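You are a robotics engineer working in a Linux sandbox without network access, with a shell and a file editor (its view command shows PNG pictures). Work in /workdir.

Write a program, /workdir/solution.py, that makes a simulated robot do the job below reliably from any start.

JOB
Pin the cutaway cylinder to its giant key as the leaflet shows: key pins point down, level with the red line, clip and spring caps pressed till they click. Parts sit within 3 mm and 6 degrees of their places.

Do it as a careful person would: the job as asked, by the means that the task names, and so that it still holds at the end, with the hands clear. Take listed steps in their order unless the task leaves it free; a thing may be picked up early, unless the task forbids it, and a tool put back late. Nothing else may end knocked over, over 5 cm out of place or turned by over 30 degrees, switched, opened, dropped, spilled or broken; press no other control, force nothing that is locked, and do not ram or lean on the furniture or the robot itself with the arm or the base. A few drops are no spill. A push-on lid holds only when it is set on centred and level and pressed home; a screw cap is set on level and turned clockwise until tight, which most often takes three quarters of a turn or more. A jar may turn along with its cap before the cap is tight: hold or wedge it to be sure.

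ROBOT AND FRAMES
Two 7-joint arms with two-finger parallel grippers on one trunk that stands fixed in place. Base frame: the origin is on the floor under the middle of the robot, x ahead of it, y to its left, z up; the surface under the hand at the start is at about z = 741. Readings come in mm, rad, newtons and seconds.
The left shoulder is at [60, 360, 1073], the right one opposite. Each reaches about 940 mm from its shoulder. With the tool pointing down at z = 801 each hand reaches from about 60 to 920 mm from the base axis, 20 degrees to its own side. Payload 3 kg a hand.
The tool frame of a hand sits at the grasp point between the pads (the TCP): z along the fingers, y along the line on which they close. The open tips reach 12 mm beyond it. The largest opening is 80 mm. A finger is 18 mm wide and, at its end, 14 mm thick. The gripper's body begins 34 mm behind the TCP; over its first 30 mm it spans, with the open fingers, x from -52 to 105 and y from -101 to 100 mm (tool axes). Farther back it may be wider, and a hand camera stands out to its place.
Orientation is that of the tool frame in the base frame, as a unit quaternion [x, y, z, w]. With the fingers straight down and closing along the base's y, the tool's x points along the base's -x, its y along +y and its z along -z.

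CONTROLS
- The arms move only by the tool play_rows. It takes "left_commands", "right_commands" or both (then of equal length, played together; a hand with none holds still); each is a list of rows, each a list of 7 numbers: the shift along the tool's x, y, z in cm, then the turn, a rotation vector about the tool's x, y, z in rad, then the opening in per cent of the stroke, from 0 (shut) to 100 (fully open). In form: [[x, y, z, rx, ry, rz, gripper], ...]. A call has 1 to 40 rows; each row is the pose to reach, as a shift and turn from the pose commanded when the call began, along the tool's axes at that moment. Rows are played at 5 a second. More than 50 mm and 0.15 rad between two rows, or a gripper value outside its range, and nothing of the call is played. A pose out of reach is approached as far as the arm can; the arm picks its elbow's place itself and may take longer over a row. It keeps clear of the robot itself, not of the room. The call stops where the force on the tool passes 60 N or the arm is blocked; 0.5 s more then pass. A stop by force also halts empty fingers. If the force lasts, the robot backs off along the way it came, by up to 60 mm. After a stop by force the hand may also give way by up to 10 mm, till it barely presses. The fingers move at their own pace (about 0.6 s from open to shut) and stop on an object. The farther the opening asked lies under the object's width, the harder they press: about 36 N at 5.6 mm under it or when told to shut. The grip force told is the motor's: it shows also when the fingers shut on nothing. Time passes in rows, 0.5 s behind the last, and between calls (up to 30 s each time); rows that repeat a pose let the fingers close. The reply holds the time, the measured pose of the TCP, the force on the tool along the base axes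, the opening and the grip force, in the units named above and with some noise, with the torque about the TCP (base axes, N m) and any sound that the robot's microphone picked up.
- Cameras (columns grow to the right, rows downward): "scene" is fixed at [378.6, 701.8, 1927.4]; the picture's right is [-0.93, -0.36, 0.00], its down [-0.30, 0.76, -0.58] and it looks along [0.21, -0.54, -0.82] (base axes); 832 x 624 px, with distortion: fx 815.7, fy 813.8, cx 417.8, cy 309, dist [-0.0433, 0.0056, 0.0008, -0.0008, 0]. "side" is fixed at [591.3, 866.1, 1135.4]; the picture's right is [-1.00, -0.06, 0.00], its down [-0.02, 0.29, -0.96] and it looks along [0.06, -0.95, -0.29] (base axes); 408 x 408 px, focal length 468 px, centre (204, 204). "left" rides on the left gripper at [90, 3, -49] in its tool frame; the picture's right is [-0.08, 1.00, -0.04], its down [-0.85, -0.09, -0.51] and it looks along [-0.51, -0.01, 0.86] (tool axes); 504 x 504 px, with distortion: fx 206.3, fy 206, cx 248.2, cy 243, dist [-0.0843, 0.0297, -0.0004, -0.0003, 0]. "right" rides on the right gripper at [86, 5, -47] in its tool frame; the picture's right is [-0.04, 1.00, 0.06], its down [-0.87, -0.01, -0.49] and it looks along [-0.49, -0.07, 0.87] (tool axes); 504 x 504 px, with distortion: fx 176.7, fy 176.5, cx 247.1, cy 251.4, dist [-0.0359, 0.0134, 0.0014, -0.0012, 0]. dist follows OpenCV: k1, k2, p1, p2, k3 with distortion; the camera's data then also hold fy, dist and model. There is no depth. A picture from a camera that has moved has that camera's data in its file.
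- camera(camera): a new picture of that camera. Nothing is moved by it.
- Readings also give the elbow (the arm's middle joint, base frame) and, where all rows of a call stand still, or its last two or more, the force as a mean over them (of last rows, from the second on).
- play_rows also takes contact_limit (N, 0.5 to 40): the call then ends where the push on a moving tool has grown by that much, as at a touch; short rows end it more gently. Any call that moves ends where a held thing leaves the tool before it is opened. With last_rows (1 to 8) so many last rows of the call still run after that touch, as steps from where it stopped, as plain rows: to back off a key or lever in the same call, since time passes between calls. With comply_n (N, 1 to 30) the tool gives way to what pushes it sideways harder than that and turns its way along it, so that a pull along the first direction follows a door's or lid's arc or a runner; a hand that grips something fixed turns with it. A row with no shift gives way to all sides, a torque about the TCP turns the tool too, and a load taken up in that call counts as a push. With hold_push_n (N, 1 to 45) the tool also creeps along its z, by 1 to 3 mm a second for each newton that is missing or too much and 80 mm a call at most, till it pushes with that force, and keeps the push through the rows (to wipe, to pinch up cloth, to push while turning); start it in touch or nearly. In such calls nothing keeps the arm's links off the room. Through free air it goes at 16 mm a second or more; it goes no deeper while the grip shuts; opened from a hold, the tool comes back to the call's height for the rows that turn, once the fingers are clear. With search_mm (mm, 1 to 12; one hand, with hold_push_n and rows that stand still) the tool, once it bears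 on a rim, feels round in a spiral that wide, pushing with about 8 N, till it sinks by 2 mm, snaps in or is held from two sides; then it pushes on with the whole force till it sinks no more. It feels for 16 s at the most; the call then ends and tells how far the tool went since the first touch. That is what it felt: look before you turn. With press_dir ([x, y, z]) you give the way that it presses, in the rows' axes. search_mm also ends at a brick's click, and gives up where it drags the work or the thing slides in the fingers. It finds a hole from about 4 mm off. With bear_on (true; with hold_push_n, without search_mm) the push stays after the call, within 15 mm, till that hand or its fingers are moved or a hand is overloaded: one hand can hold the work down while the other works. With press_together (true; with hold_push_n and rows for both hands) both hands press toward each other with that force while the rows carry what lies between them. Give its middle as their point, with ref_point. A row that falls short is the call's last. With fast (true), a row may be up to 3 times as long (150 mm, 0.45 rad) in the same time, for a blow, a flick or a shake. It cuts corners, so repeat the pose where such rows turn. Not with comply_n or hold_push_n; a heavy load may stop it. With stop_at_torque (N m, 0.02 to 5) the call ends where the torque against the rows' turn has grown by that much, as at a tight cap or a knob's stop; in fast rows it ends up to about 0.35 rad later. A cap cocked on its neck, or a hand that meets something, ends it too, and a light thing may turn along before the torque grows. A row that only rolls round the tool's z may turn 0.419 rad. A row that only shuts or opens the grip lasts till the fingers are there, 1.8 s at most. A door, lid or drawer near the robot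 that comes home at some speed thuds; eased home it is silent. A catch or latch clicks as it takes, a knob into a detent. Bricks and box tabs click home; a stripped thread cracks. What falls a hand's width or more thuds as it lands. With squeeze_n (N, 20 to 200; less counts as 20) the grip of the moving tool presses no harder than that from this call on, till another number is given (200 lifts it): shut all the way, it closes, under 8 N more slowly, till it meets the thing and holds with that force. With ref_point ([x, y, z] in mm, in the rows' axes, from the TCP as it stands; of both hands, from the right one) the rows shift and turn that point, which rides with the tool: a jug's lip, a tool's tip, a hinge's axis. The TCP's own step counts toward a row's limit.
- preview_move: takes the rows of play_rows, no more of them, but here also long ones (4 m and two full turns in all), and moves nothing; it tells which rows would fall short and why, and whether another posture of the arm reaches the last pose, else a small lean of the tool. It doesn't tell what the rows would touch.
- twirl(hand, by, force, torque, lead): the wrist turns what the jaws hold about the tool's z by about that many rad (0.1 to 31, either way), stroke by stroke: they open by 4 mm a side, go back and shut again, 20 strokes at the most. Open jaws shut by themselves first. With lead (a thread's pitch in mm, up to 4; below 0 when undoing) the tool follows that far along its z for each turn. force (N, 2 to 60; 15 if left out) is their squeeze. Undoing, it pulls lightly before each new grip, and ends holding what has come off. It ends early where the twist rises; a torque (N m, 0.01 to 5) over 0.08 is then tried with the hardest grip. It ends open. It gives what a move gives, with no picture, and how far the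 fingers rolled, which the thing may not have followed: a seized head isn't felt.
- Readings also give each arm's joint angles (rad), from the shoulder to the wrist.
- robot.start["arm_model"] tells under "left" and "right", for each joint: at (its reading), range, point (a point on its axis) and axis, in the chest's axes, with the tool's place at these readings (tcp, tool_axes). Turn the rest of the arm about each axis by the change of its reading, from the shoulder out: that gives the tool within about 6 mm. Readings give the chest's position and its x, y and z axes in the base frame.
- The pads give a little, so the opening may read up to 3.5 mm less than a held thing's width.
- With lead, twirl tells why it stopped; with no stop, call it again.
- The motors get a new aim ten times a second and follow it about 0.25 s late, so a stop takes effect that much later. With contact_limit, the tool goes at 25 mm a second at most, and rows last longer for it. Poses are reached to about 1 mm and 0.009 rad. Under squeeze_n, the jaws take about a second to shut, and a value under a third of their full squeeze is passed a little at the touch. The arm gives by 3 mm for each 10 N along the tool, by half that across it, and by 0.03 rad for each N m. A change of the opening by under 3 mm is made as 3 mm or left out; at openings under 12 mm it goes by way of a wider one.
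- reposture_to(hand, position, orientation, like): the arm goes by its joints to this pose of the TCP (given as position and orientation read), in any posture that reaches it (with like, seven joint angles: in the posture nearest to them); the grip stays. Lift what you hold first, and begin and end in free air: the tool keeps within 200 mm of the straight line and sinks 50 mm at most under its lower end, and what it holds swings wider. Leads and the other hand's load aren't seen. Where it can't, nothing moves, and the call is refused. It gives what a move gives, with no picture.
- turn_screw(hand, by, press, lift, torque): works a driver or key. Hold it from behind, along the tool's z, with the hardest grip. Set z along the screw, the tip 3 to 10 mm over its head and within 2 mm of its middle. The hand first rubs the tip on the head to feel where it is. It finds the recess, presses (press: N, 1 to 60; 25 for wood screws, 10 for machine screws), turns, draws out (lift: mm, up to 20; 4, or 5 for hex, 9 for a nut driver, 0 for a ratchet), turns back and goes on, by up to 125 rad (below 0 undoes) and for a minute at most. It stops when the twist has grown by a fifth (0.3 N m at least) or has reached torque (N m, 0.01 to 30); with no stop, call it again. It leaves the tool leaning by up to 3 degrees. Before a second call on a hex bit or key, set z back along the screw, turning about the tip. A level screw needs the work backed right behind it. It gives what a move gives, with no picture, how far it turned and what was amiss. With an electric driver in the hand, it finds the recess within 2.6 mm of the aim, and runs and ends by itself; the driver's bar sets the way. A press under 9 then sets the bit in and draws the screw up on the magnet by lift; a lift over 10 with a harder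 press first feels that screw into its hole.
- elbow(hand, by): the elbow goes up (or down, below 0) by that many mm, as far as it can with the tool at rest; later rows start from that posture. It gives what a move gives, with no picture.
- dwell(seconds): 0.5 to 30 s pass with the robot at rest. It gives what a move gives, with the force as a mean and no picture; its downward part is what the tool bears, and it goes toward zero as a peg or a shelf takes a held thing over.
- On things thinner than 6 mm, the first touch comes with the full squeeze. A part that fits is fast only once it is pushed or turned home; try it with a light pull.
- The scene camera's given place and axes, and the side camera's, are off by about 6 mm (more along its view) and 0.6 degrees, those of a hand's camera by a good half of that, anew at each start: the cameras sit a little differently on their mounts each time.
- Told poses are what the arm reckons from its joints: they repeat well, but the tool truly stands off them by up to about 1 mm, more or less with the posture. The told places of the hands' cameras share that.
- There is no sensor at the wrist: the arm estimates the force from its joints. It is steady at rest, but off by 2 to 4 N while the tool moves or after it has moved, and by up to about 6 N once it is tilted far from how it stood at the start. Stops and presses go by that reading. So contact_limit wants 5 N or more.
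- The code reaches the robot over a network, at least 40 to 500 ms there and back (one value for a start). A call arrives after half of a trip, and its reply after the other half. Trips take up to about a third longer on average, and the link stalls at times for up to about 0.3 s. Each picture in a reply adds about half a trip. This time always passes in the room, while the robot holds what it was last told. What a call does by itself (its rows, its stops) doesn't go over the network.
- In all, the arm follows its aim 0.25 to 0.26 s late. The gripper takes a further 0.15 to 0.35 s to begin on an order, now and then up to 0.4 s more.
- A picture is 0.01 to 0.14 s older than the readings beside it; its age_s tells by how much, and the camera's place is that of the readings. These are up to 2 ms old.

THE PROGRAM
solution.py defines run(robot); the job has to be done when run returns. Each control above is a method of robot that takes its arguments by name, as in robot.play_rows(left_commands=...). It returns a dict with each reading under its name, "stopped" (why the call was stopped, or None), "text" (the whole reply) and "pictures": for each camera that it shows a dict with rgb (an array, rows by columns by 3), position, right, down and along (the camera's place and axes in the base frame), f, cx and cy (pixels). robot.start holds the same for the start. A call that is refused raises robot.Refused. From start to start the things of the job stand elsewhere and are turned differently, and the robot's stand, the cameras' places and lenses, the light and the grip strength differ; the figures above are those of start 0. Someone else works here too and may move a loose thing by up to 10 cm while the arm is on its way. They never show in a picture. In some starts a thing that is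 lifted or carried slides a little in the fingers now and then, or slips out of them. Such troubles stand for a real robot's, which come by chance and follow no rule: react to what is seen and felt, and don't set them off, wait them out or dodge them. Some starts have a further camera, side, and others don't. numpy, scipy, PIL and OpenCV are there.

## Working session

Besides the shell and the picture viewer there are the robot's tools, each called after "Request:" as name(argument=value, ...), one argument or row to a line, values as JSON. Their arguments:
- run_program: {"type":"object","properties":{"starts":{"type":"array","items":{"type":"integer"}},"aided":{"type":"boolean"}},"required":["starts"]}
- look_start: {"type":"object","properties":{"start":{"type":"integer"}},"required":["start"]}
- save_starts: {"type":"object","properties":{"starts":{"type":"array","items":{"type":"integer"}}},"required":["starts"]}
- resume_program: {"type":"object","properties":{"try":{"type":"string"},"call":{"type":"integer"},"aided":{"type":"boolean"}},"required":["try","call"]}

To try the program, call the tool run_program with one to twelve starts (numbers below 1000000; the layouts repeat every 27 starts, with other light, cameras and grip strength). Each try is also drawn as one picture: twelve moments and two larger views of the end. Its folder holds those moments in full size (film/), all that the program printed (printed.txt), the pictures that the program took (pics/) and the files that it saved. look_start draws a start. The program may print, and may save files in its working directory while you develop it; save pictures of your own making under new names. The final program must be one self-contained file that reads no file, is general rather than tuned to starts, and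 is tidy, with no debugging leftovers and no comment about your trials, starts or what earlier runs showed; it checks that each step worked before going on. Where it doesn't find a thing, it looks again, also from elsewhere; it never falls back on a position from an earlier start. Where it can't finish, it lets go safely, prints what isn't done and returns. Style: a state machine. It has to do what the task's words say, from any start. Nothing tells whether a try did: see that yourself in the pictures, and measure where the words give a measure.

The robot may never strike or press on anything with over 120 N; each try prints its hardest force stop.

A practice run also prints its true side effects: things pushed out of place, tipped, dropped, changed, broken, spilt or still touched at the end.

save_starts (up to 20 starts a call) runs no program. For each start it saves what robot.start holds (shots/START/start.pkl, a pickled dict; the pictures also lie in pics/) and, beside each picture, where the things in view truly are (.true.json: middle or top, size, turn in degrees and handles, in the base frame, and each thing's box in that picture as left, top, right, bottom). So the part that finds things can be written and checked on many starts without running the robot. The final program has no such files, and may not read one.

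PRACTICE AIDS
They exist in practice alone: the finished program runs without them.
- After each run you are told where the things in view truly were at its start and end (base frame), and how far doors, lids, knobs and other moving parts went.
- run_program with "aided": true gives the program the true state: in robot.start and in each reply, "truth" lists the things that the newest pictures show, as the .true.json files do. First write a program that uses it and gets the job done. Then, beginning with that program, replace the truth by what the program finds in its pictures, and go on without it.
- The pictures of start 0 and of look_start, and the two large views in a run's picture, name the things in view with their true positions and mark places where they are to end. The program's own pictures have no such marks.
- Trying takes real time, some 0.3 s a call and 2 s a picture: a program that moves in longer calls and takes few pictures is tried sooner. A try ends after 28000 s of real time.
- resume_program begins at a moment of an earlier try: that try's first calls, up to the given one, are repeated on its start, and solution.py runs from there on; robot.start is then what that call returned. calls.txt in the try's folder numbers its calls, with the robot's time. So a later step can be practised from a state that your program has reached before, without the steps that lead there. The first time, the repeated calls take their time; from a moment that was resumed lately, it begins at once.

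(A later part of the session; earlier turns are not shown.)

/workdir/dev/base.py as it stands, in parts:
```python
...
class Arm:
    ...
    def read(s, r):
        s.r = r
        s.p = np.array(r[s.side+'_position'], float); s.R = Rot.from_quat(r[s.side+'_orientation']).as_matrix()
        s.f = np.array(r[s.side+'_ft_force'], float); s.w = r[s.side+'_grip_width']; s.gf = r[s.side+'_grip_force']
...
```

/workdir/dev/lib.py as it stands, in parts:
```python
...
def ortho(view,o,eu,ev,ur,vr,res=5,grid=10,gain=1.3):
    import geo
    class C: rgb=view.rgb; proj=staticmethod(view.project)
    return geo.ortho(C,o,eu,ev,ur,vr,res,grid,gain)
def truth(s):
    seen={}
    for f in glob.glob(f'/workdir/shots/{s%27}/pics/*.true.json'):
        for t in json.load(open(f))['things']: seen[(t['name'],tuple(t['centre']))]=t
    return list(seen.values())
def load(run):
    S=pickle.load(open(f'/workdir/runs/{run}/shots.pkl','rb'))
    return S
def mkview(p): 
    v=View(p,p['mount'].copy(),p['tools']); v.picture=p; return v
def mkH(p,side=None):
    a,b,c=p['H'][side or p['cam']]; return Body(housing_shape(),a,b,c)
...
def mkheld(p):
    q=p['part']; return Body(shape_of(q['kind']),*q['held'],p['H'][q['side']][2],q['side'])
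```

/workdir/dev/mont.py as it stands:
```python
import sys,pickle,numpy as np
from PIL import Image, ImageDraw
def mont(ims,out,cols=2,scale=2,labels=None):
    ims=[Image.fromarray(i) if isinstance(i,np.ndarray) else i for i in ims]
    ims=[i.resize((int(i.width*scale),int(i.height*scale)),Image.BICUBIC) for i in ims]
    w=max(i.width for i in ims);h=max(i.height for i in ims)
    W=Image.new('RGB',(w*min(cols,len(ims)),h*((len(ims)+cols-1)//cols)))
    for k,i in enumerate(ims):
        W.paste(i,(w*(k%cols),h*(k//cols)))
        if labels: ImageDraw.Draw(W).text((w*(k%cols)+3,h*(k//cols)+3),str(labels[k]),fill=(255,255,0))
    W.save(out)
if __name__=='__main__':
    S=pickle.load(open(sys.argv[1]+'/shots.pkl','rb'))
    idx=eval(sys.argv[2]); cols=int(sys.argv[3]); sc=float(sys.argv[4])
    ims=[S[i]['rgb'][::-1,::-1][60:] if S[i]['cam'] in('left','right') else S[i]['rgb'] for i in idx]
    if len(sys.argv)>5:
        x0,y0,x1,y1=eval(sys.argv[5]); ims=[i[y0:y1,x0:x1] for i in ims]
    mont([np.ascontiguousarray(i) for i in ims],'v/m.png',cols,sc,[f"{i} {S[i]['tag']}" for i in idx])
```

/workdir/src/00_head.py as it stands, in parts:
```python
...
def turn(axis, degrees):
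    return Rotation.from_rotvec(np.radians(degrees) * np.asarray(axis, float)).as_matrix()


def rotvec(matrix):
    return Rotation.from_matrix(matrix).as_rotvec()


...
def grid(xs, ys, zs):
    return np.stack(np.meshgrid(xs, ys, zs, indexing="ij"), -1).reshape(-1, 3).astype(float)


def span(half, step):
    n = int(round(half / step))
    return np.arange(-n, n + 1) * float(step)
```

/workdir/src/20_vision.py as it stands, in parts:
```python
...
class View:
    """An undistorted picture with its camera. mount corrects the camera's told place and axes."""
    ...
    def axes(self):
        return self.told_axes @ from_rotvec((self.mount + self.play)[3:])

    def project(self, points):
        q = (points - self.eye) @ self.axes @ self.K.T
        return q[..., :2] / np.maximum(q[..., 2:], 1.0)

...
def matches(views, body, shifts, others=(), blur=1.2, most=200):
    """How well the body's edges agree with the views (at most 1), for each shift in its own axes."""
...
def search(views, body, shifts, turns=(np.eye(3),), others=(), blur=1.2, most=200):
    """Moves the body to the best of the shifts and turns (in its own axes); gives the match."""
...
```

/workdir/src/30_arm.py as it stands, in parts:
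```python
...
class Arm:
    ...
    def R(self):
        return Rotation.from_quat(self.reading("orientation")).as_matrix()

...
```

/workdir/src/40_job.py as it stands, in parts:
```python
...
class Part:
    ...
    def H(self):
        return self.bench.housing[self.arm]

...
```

```bash
cd /workdir && cat > dev/t_slide.py <<'E'
exec(open('/workdir/dev/lib.py').read())
for run in sys.argv[1:]:
    S=load(run); out=[]
    for i,p in enumerate(S):
        if p['tag'].startswith('gauge'):
            views=[mkview(S[i-1]),mkview(p)]; held=mkheld(p); H=mkH(p); k=p['part']['kind']
            if k=='key': continue
            p0,R0=held.p.copy(),held.R.copy()
            s0=matches(views[1:],held,np.zeros((1,3)))[0]
            s=search(views,held,grid(span(4,.5),[0],np.arange(-9,4,.5)),[turn(Y,a) for a in span(16,2)],[H])
            d=(held.p-p0)@R0
            out.append(f"{k[:3]} {s:.2f} {d[0]:.1f} {d[2]:.1f} {np.degrees(rotvec(R0.T@held.R))[1]:.0f}")
    print(run,' | '.join(out))
E
python3 dev/t_slide.py 014_start10{0,1,2,3,4,5,6,7}; grep -B7 -A2 "left the tool" runs/014_start100/log.txt | grep -v ODD | cut -c1-210 | head -24
```

```text
014_start100 cli 0.72 0.5 0.5 -2 | blu 0.89 4.0 -1.0 4 | yel 0.79 3.5 -0.5 6 | pur 0.79 0.0 1.5 0 | gre 0.70 4.0 -0.5 2 | red 0.83 1.5 0.0 4
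014_start101 cli 0.84 0.5 1.0 -2 | gre 0.78 2.5 0.5 2 | blu 0.67 2.0 -0.5 0 | pur 0.71 3.0 -1.0 2 | red 0.74 2.5 0.0 2 | yel 0.72 -0.0 0.5 -4 | dri 0.62 0.5 1.5 -2 | dri 0.65 -0.5 1.5 -4 | dri 0.63 0.0 1.5 0 | dri 0.65 1.5 0.0 0 | dri 0.59 -0.5 1.5 -2 | cap 0.50 -0.5 0.5 -2 | cap 0.61 1.0 1.0 2 | cap 0.52 1.0 1.5 0 | cap 0.52 1.0 1.0 2 | cap 0.58 1.5 0.5 2
014_start102 cli 0.74 1.0 1.0 -4 | pur 0.76 3.5 -0.5 4 | yel 0.65 2.0 0.0 2 | gre 0.52 -3.0 3.0 -8 | red 0.55 3.5 -0.5 4 | blu 0.62 1.0 0.5 0 | dri 0.60 -1.0 1.0 -2 | dri 0.60 1.0 0.5 0 | dri 0.56 0.5 0.5 -4 | dri 0.60 0.5 0.5 -2 | dri 0.58 3.5 -0.5 2 | cap 0.62 2.5 0.5 0 | cap 0.56 2.0 -0.5 2 | cap 0.48 2.0 -0.5 2 | cap 0.57 1.5 -0.0 2
014_start103 cli 0.81 -0.5 1.0 0 | gre 0.82 2.5 -0.5 2 | blu 0.81 3.0 -0.5 6 | pur 0.81 3.0 0.0 2 | red 0.86 2.5 -1.0 6 | yel 0.76 3.5 0.5 8 | dri 0.59 -0.0 1.5 0 | dri 0.62 1.0 1.5 2 | dri 0.57 3.0 -0.5 2 | dri 0.65 2.5 0.0 4 | dri 0.64 2.0 0.0 2 | cap 0.65 2.0 0.5 2 | cap 0.67 2.0 0.5 4 | cap 0.67 1.0 0.5 2 | cap 0.67 0.0 1.0 2 | cap 0.58 0.5 1.5 2
014_start104 cli 0.83 -0.0 0.5 0 | gre 0.67 1.5 0.0 2 | pur 0.74 3.5 -0.5 2 | red 0.78 1.5 -0.5 4 | yel 0.75 3.0 -0.0 4 | blu 0.76 1.0 -0.0 2 | dri 0.70 1.0 0.5 0 | dri 0.66 2.5 1.0 4 | dri 0.52 1.0 1.0 0 | dri 0.57 -0.5 0.5 -2 | dri 0.63 1.0 0.5 2 | cap 0.65 2.0 0.5 2 | cap 0.65 1.5 0.5 2 | cap 0.63 2.5 -0.0 2 | cap 0.50 1.0 0.5 6 | cap 0.51 0.5 1.0 6
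014_start105 cli 0.78 0.0 0.0 -2 | gre 0.74 4.0 -1.0 4 | yel 0.75 4.0 -0.5 6 | pur 0.77 3.5 -0.5 2 | red 0.76 1.0 1.5 0 | blu 0.84 3.5 -0.0 2 | dri 0.65 1.0 1.0 0 | dri 0.67 0.5 0.5 -2 | dri 0.70 3.5 -0.5 2 | dri 0.64 2.5 0.5 2 | dri 0.64 2.5 0.5 -2 | cap 0.61 3.0 -1.0 4 | cap 0.52 3.5 -0.5 6 | cap 0.50 1.5 1.0 4 | cap 0.39 1.5 0.0 6 | cap 0.59 2.0 0.5 4
014_start106 cli 0.80 -1.0 2.5 -2 | red 0.79 2.0 1.0 4 | gre 0.72 2.5 -0.5 6 | blu 0.84 2.0 0.0 4 | pur 0.69 2.5 -0.0 2 | yel 0.81 1.5 -0.5 2 | dri 0.64 1.5 -0.0 2 | dri 0.62 1.5 1.0 4 | dri 0.59 -1.0 0.5 -2 | dri 0.58 -1.0 2.0 -2 | dri 0.73 2.5 -0.0 4 | cap 0.54 4.0 -0.5 4 | cap 0.53 0.5 1.5 0 | cap 0.49 2.0 0.5 4 | cap 0.56 1.5 1.0 2 | cap 0.56 1.0 1.0 4
014_start107 cli 0.75 -1.5 0.0 0 | gre 0.67 1.0 0.5 2 | red 0.71 1.5 0.5 4 | pur 0.64 1.0 0.5 0 | blu 0.74 1.0 1.0 0 | yel 0.61 2.0 0.5 4 | dri 0.61 -0.0 2.0 2 | dri 0.63 -0.5 1.0 -2 | dri 0.62 2.0 0.5 0 | dri 0.56 3.5 -0.0 6 | dri 0.58 2.5 0.0 0 | cap 0.59 1.5 1.5 2 | cap 0.59 0.5 1.5 2 | cap 0.58 2.0 0.0 4 | cap 0.59 2.0 -0.5 4 | cap 0.46 -0.5 2.5 4
  [180.3] r at [85.35 -185.69 89.45] err [0.28 0.29 -0.39] [0.14 -0.11 0.16] f [ 0.2 -0.4 -0.2] w 49.9 
  shot 33 right
there 0.56
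  [181.5] r at [85.49 -186.07 79.65] err [0.38 -0.11 -0.19] [0.04 -0.10 -0.30] f [ 1.3 -0.9 -1.7] w 23.7 
  [182.7] r at [85.24 -186.50 52.15] err [0.08 -0.51 0.31] [0.04 -0.10 -0.30] f [ 2.4 -0.5 -0.2] w 23.7 
  [184.2] r at [84.54 -185.68 39.75] err [-0.52 0.39 -0.09] [0.14 -0.11 0.16] f [ 1.3 -1.2 -0.1] w 23.7 12
  [186.0] r at [84.55 -185.77 39.85] err [-0.52 0.29 0.01] [0.14 -0.11 0.16] f [ 1.3 -1.1 -0.2] w 10.9 
  [187.4] r at [85.05 -186.63 67.95] err [-0.12 -0.61 0.11] [0.14 -0.11 0.16] f [ 0.6 -0.7 -0.1] w 0.0  stopped in row 5 (right hand): the held thing left the tool; the commanded pose is now the measured one
SLIPPED pick
===== yellow key pin right -50.0 call 121 shot 34
--
  shot 50 right
there 0.89
  [315.8] r at [85.61 -356.77 73.95] err [-0.52 -0.20 0.69] [0.04 -0.10 -0.30] f [ 0.6 -0.5  0.2] w 24.0 
  [317.0] r at [86.30 -356.59 46.05] err [0.18 -0.10 0.79] [0.04 -0.10 -0.30] f [-0.4 -0.4  1.6] w 24.0 
  [318.5] r at [86.33 -356.89 33.75] err [0.18 -0.40 0.49] [0.03 -0.10 0.16] f [ 0.2 -1.   0.8] w 24.0 12
  [320.4] r at [86.31 -356.69 33.75] err [0.18 -0.20 0.49] [0.03 -0.10 0.16] f [0.2 0.9 0.9] w 10.2 
  [322.0] r at [86.47 -356.37 61.65] err [0.38 0.10 0.39] [0.03 -0.10 0.16] f [-1.3  0.2 -0.8] w 10.2 
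  [325.4] r at [23.33 -129.89 204.75] err [14.26 -83.39 30.82] [-0.29 -0.05 -15.97] f [ 1.3 -0.7  1. ] w 0.0  heard: thud stopped in row 13 (right hand): the held thing left the tool; the commanded pose is now 
SLIPPED align
===== driver pin right -50.0 call 211 shot 51
```

```bash
cd /workdir && cat > dev/drops.py <<'E'
exec(open('/workdir/dev/lib.py').read())
def drops(run):
    S=load(run); out=[]; last={}
    tags=[]
    for p in S:
        if p['tag'] not in tags: tags.append(p['tag'])
    for side in ('left','right'): last[side]=[p for p in S if p['tag']=='ref' and p['cam']==side]
    racks=[p['racks'] for p in S if 'racks' in p][0]
    for t in tags:
        if t.startswith('over'):
            o=[p for p in S if p['tag']==t]; side=o[0]['cam']
            if len(o)<3: continue
            out.append(dict(run=run,n=int(t[4:]),ref=last[side],over=o,close=[p for p in S if p['tag']=='close'+t[4:]],truth=o[-1].get('dropped'),kind=o[0]['part']['kind'],racks=racks))
            last[side]=o
    return out
RUNS=[f'015_start{s}' for s in (0,1,2,3,5,6,12,14)]
def crop(view,c,r=32,size=110):
    uv=view.project(np.array([c]))[0]; k=r*view.K[0,0]/((c-view.eye)@view.axes[:,2])
    im=cv2.getRectSubPix(np.clip(view.rgb*1.3,0,255).astype(np.uint8),(int(2*k),int(2*k)),tuple(map(float,uv)))
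    return Image.fromarray(cv2.resize(im,(size,size),interpolation=cv2.INTER_CUBIC)).rotate(180)
E
cat > dev/t1.py <<'E'
exec(open('/workdir/dev/drops.py').read())
ims=[];L=[]
for run in RUNS:
    for d in drops(run):
        if len(d['close'])==3:
            for p in d['close']: ims.append(crop(mkview(p),np.array(d['truth']['centre']))); L.append(f"{run[9:]}.{d['n']}")
mont(ims,'v/m.png',15,1,L); print(len(ims)//3)
E
python3 dev/t1.py
```

```text
62
```

View /workdir/v/m.png

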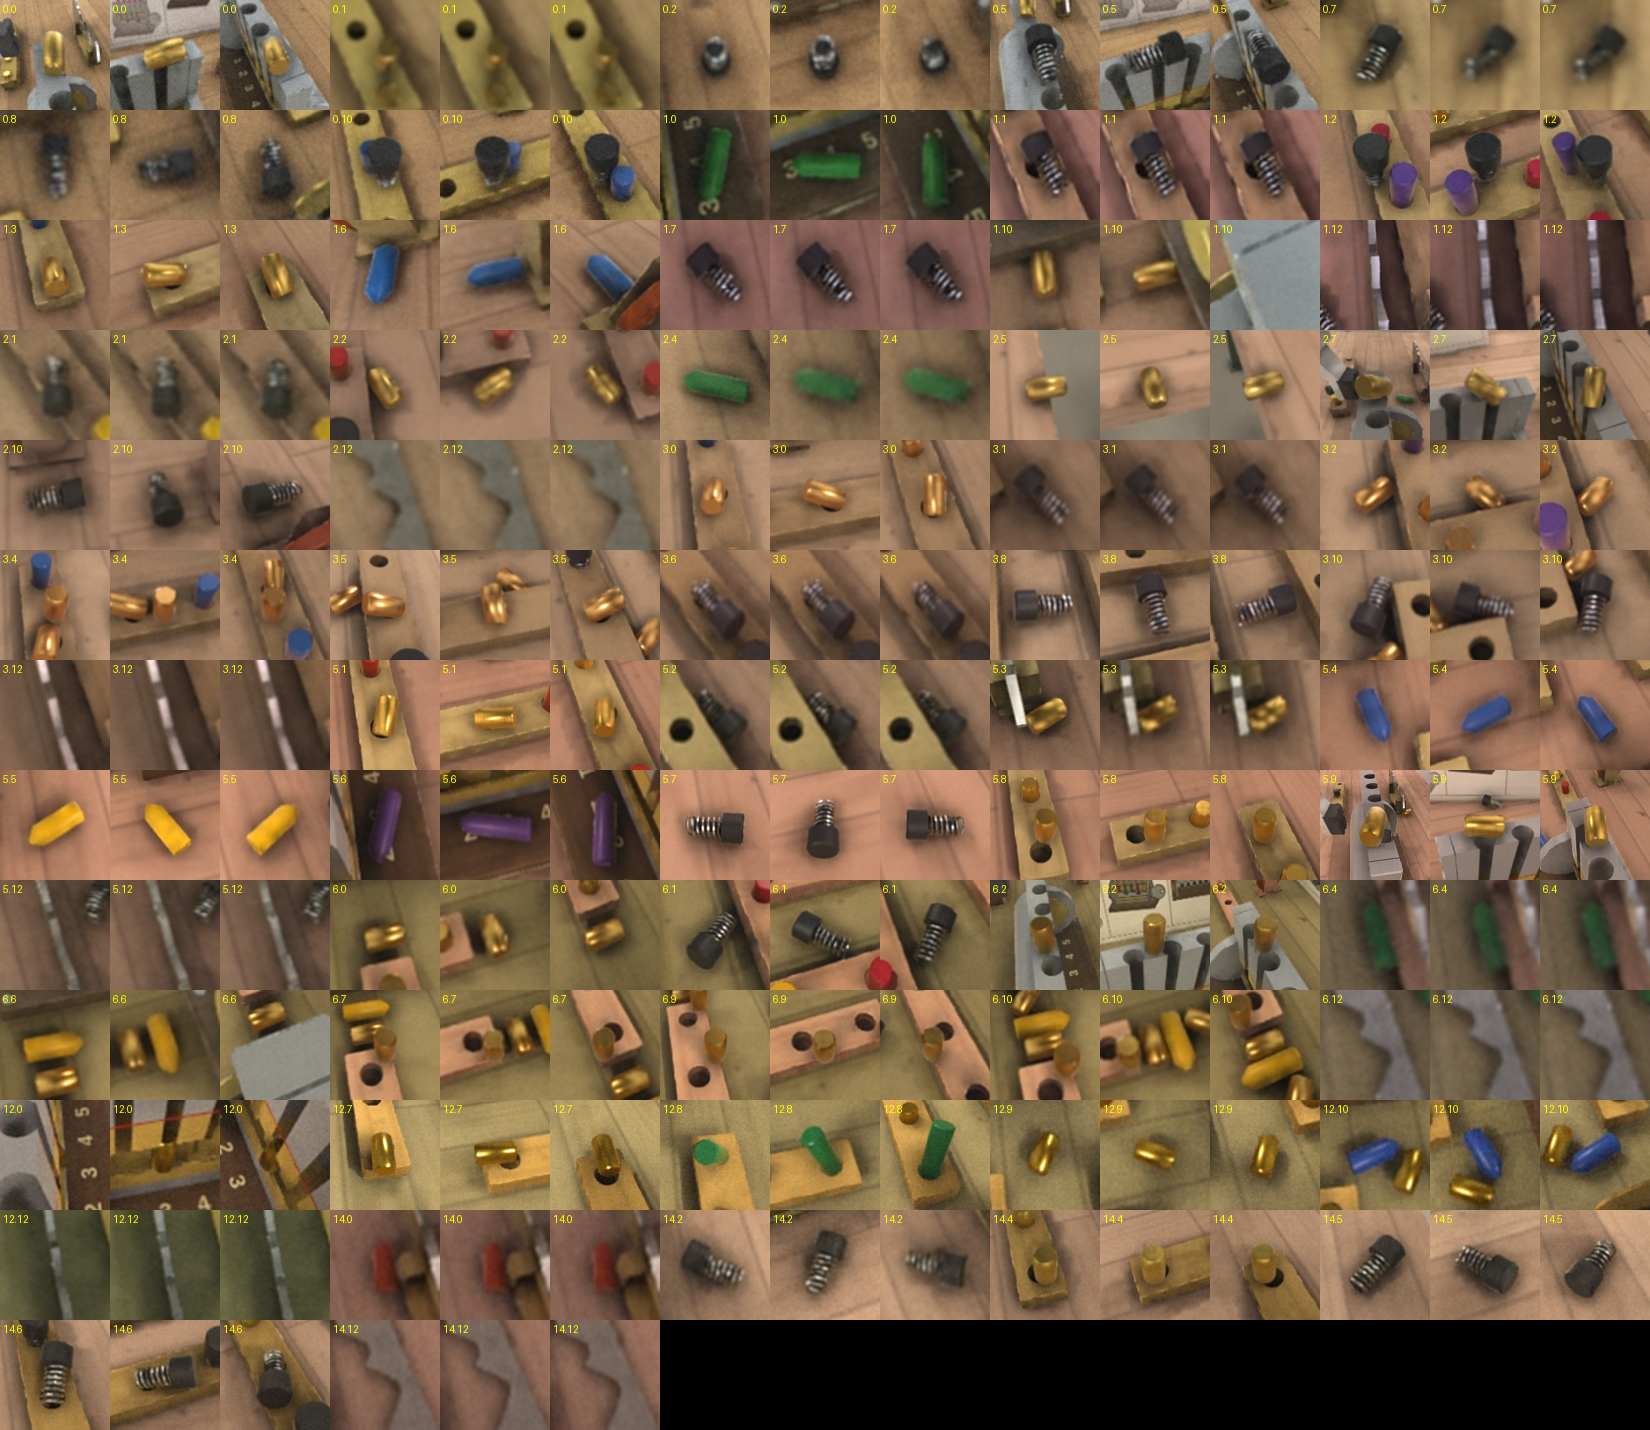

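```bash
cd /workdir && grep -n -B8 -A8 "DROP 1 " runs/015_start1/log.txt | grep -v ODD | cut -c1-330; grep -h ODD runs/015_*/log.txt | sed -E 's/\[[^]]*\]//g; s/[0-9]+/N/g' | sort | uniq -c | sort -rn | cut -c1-260 | head
```

```text
93-  [125.5] r at [85.77 -226.37 69.60] err [0.14 -0.45 -0.32] [0.02 -0.05 -0.33] f [ 1.7  0.1 -0.8] w 16.8 
94-  [132.8] r at [-0.50 25.90 224.00] err [0.00 -0.20 0.70] [0.21 -0.15 0.00] f [ 0.7 -0.4 -1.7] w 39.8 
95-  [135.4] r at [-58.53 -260.41 229.50] err [1.43 -0.55 -0.50] [0.34 -0.02 0.48] f [ 2.8 -1.2  1. ] w 79.8 
96-  shot 30 right
97-  [137.8] r at [-59.55 -39.79 230.10] err [0.47 0.17 0.10] [-0.10 0.23 -0.10] f [ 1.7  0.  -0.9] w 79.8 
98-  shot 31 right
99-  [141.5] r at [81.32 -210.53 229.70] err [0.25 0.37 -0.30] [-0.17 -0.15 0.09] f [ 0.6  0.8 -0.2] w 79.8 
100-  shot 32 right
101:DROP 1 spring cap [85.66 -226.12 177.08] -> [('[82.22 -222.90 29.30]', 83), ('[82.22 -222.90 29.30]', 83)]
102-  [148.1] r at [77.37 -247.58 207.80] err [0.83 4.81 132.80] [-0.09 -0.07 -18.28] f [ 1.4 -0.7 -0.4] w 79.8  right hand out of reach, approached as far as the arm can: row 24 (row 24: joint 7 at its end (1 is at the shoulder); short by 1.0 mm and 0.087 rad)
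104-  shot 33 right
105-  [149.0] r at [77.44 -248.28 207.60] err [-15.41 -12.19 132.60] [-0.02 -0.13 -102.76] f [1.1 0.3 0.5] w 79.8  right hand out of reach, approached as far as the arm can: row 1 (row 1: joint 7 at its end (1 is at the shoulder); short by 1.0 mm and 0.105 rad)
107-  shot 34 right
108-  [150.0] r at [77.44 -248.28 207.80] err [-12.22 -50.65 142.80] [-0.33 0.20 172.24] f [1.2 0.7 0.8] w 79.8  right hand out of reach, approached as far as the arm can: row 1 (row 1: joint 7 at its end (1 is at the shoulder); short by 0.0 mm and 0.122 rad)
    184 ODD right   right hand out of reach, approached as far as the arm can: row N (row N: joint N at its end (N is at the shoulder); short by N.N mm and N.N rad)
      8 ODD right  
      7 ODD right   right hand out of reach, approached as far as the arm can: row N (row N: joint N, N at its end (N is at the shoulder); short by N.N mm and N.N rad)
      3 ODD left  
```

```bash
cd /workdir && cat > dev/t2.py <<'E'
exec(open('/workdir/dev/lib.py').read())
s=pickle.load(open('/workdir/shots/0/start.pkl','rb'))
print(s['arm_model']['right']['range'][6],s['arm_model']['right']['axis'][6])
ims=[]
for st,cam,side in ((0,'side','left'),(0,'scene','right')):
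    s=pickle.load(open(f'/workdir/shots/{st}/start.pkl','rb'))
    v=View(s['pictures'][cam],np.zeros(6),{}); p=np.array(s[side+'_position']); R=Rotation.from_quat(s[side+'_orientation']).as_matrix()
    ims.append(ortho(v,p,R[:,0],-R[:,2],(-90,130),(-30,260),res=2.5,grid=20))
S=load('014_start101')
for i,p in enumerate(S):
    if p['tag'].startswith('gauge') and p['part']['kind']=='key':
        v=mkview(S[i-1]); q,R,_=p['tools']['right']
        ims.append(Image.fromarray(np.ascontiguousarray(S[i-1]['rgb'][::-1,::-1])))
mont(ims,'v/m.png',3,1)
E
python3 dev/t2.py
```

```text
[-3.64774, 2.07694] [-0.0004, -0.0003, -1.0]
```

View /workdir/v/m.png

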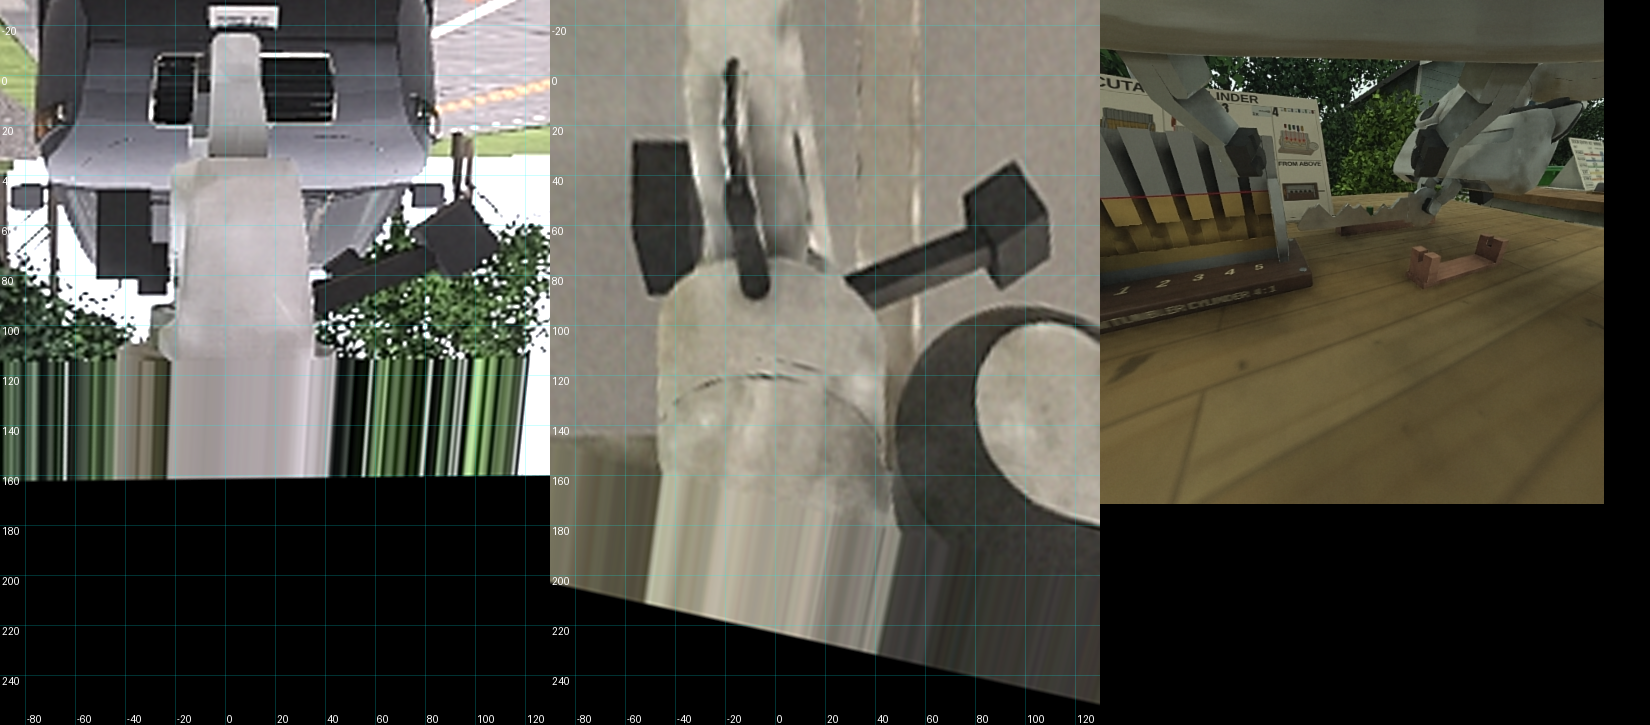

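```bash
cd /workdir && cat > dev/t2.py <<'E'
exec(open('/workdir/dev/drops.py').read())
ims=[]
for run in RUNS[0:8:3]:
    S=[p for p in load(run) if p['tag']=='ref']
    for i in (0,2,5):
        p=S[i]; H=mkH(p); v=mkview(p)
        ims.append(ortho(v,H.p,-H.R[:,1],-H.R[:,0],(-620,320) if i<3 else (-320,620),(-400,280),res=.58,grid=100))
mont(ims,'v/m.png',3,1)
E
python3 dev/t2.py
```

```text
(no output)
```

View /workdir/v/m.png

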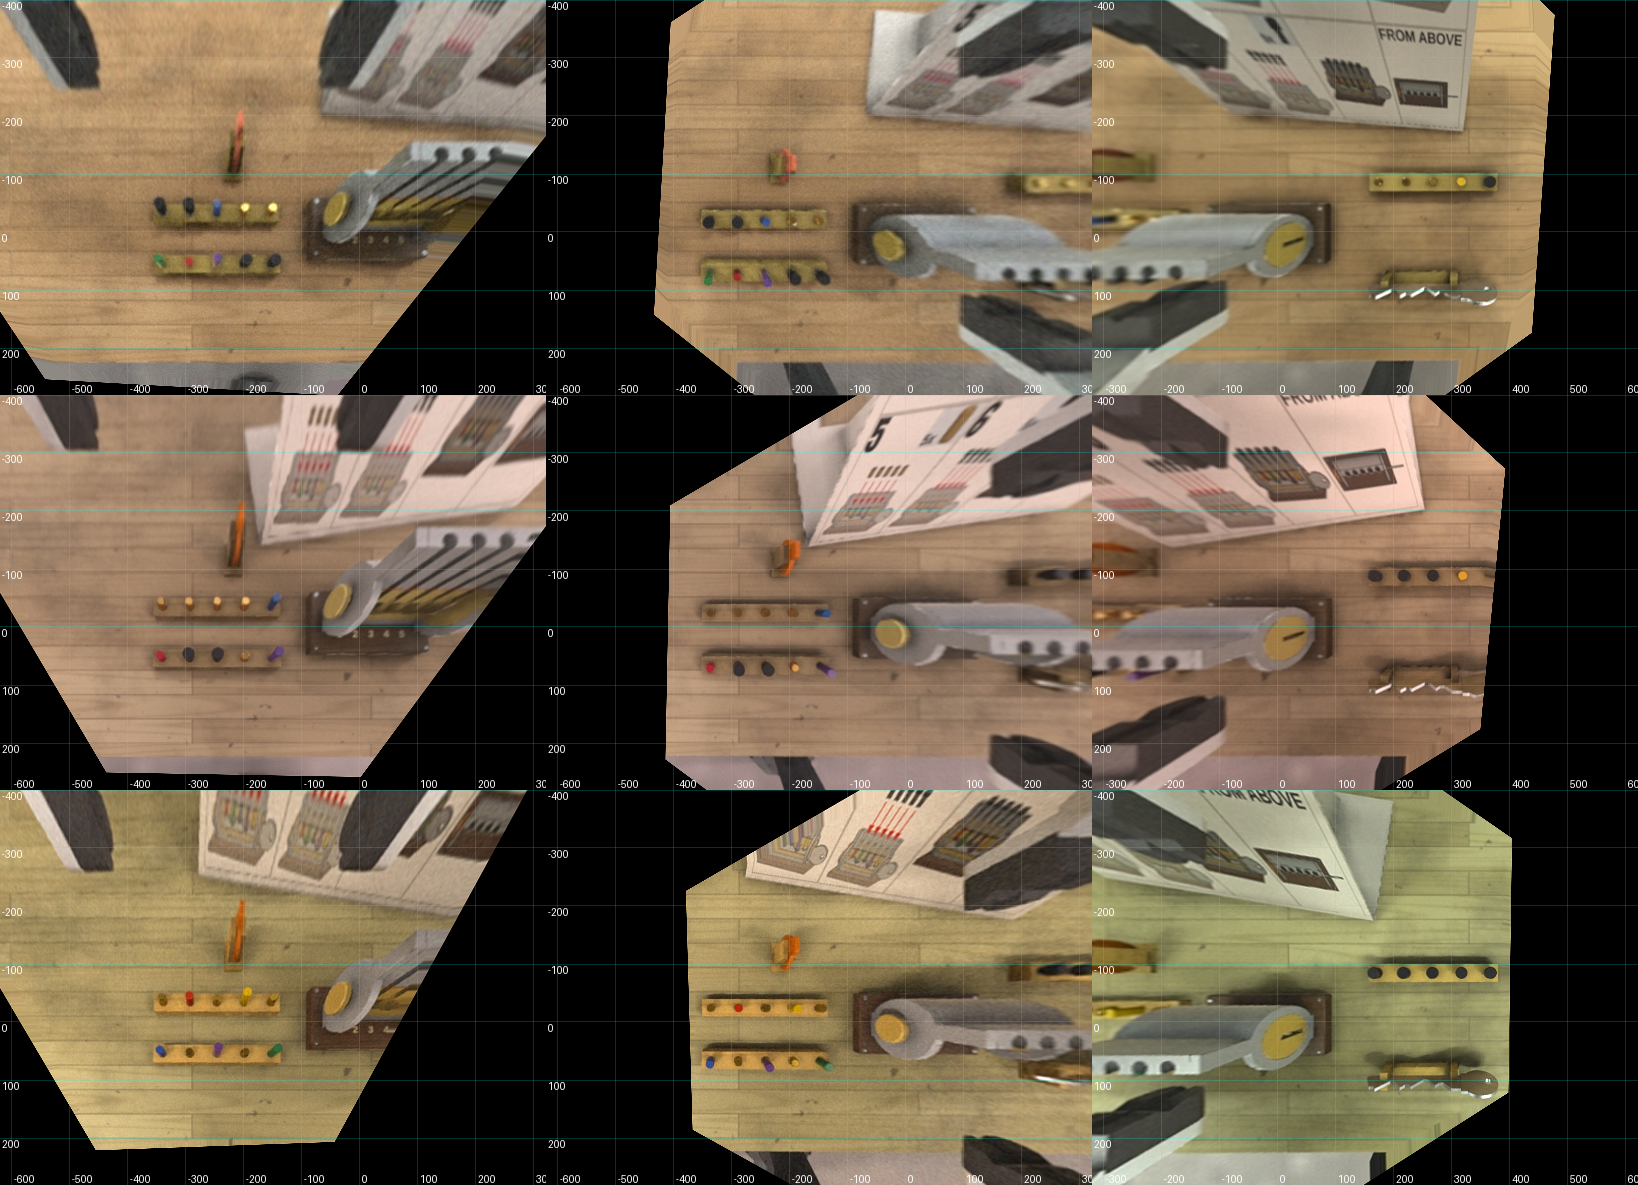

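```bash
cd /workdir && cat > dev/t2.py <<'E'
exec(open('/workdir/dev/drops.py').read())
ims=[];L=[]
for st in range(27):
    s=pickle.load(open(f'/workdir/shots/{st}/start.pkl','rb')); key=[t for t in truth(st) if t['name']=='giant key'][0]
    R=turn(Z,key['yaw']+90); o=np.array(key['centre'])-R@[-80,-270,35.6]
    v=View(s['pictures']['scene'],np.zeros(6),{})
    ims.append(ortho(v,o,-R[:,1],-R[:,0],(-380,400),(-270,-50),res=.5,grid=50)); L.append('')
mont(ims,'v/a.png',4,1,L)
ims=[]
for run in RUNS:
    for d in drops(run):
        if d['kind']=='clip':
            p=d['over'][2]; H=mkH(p); ims.append(ortho(mkview(p),H.p,-H.R[:,1],-H.R[:,0],(-420,-30),(-220,60),res=1,grid=100))
mont(ims,'v/b.png',4,1)
a,b=Image.open('v/a.png'),Image.open('v/b.png'); W=Image.new('RGB',(a.width,a.height+b.height)); W.paste(a,(0,0)); W.paste(b,(0,a.height)); W.save('v/m.png')
E
python3 dev/t2.py
```

```text
(no output)
```

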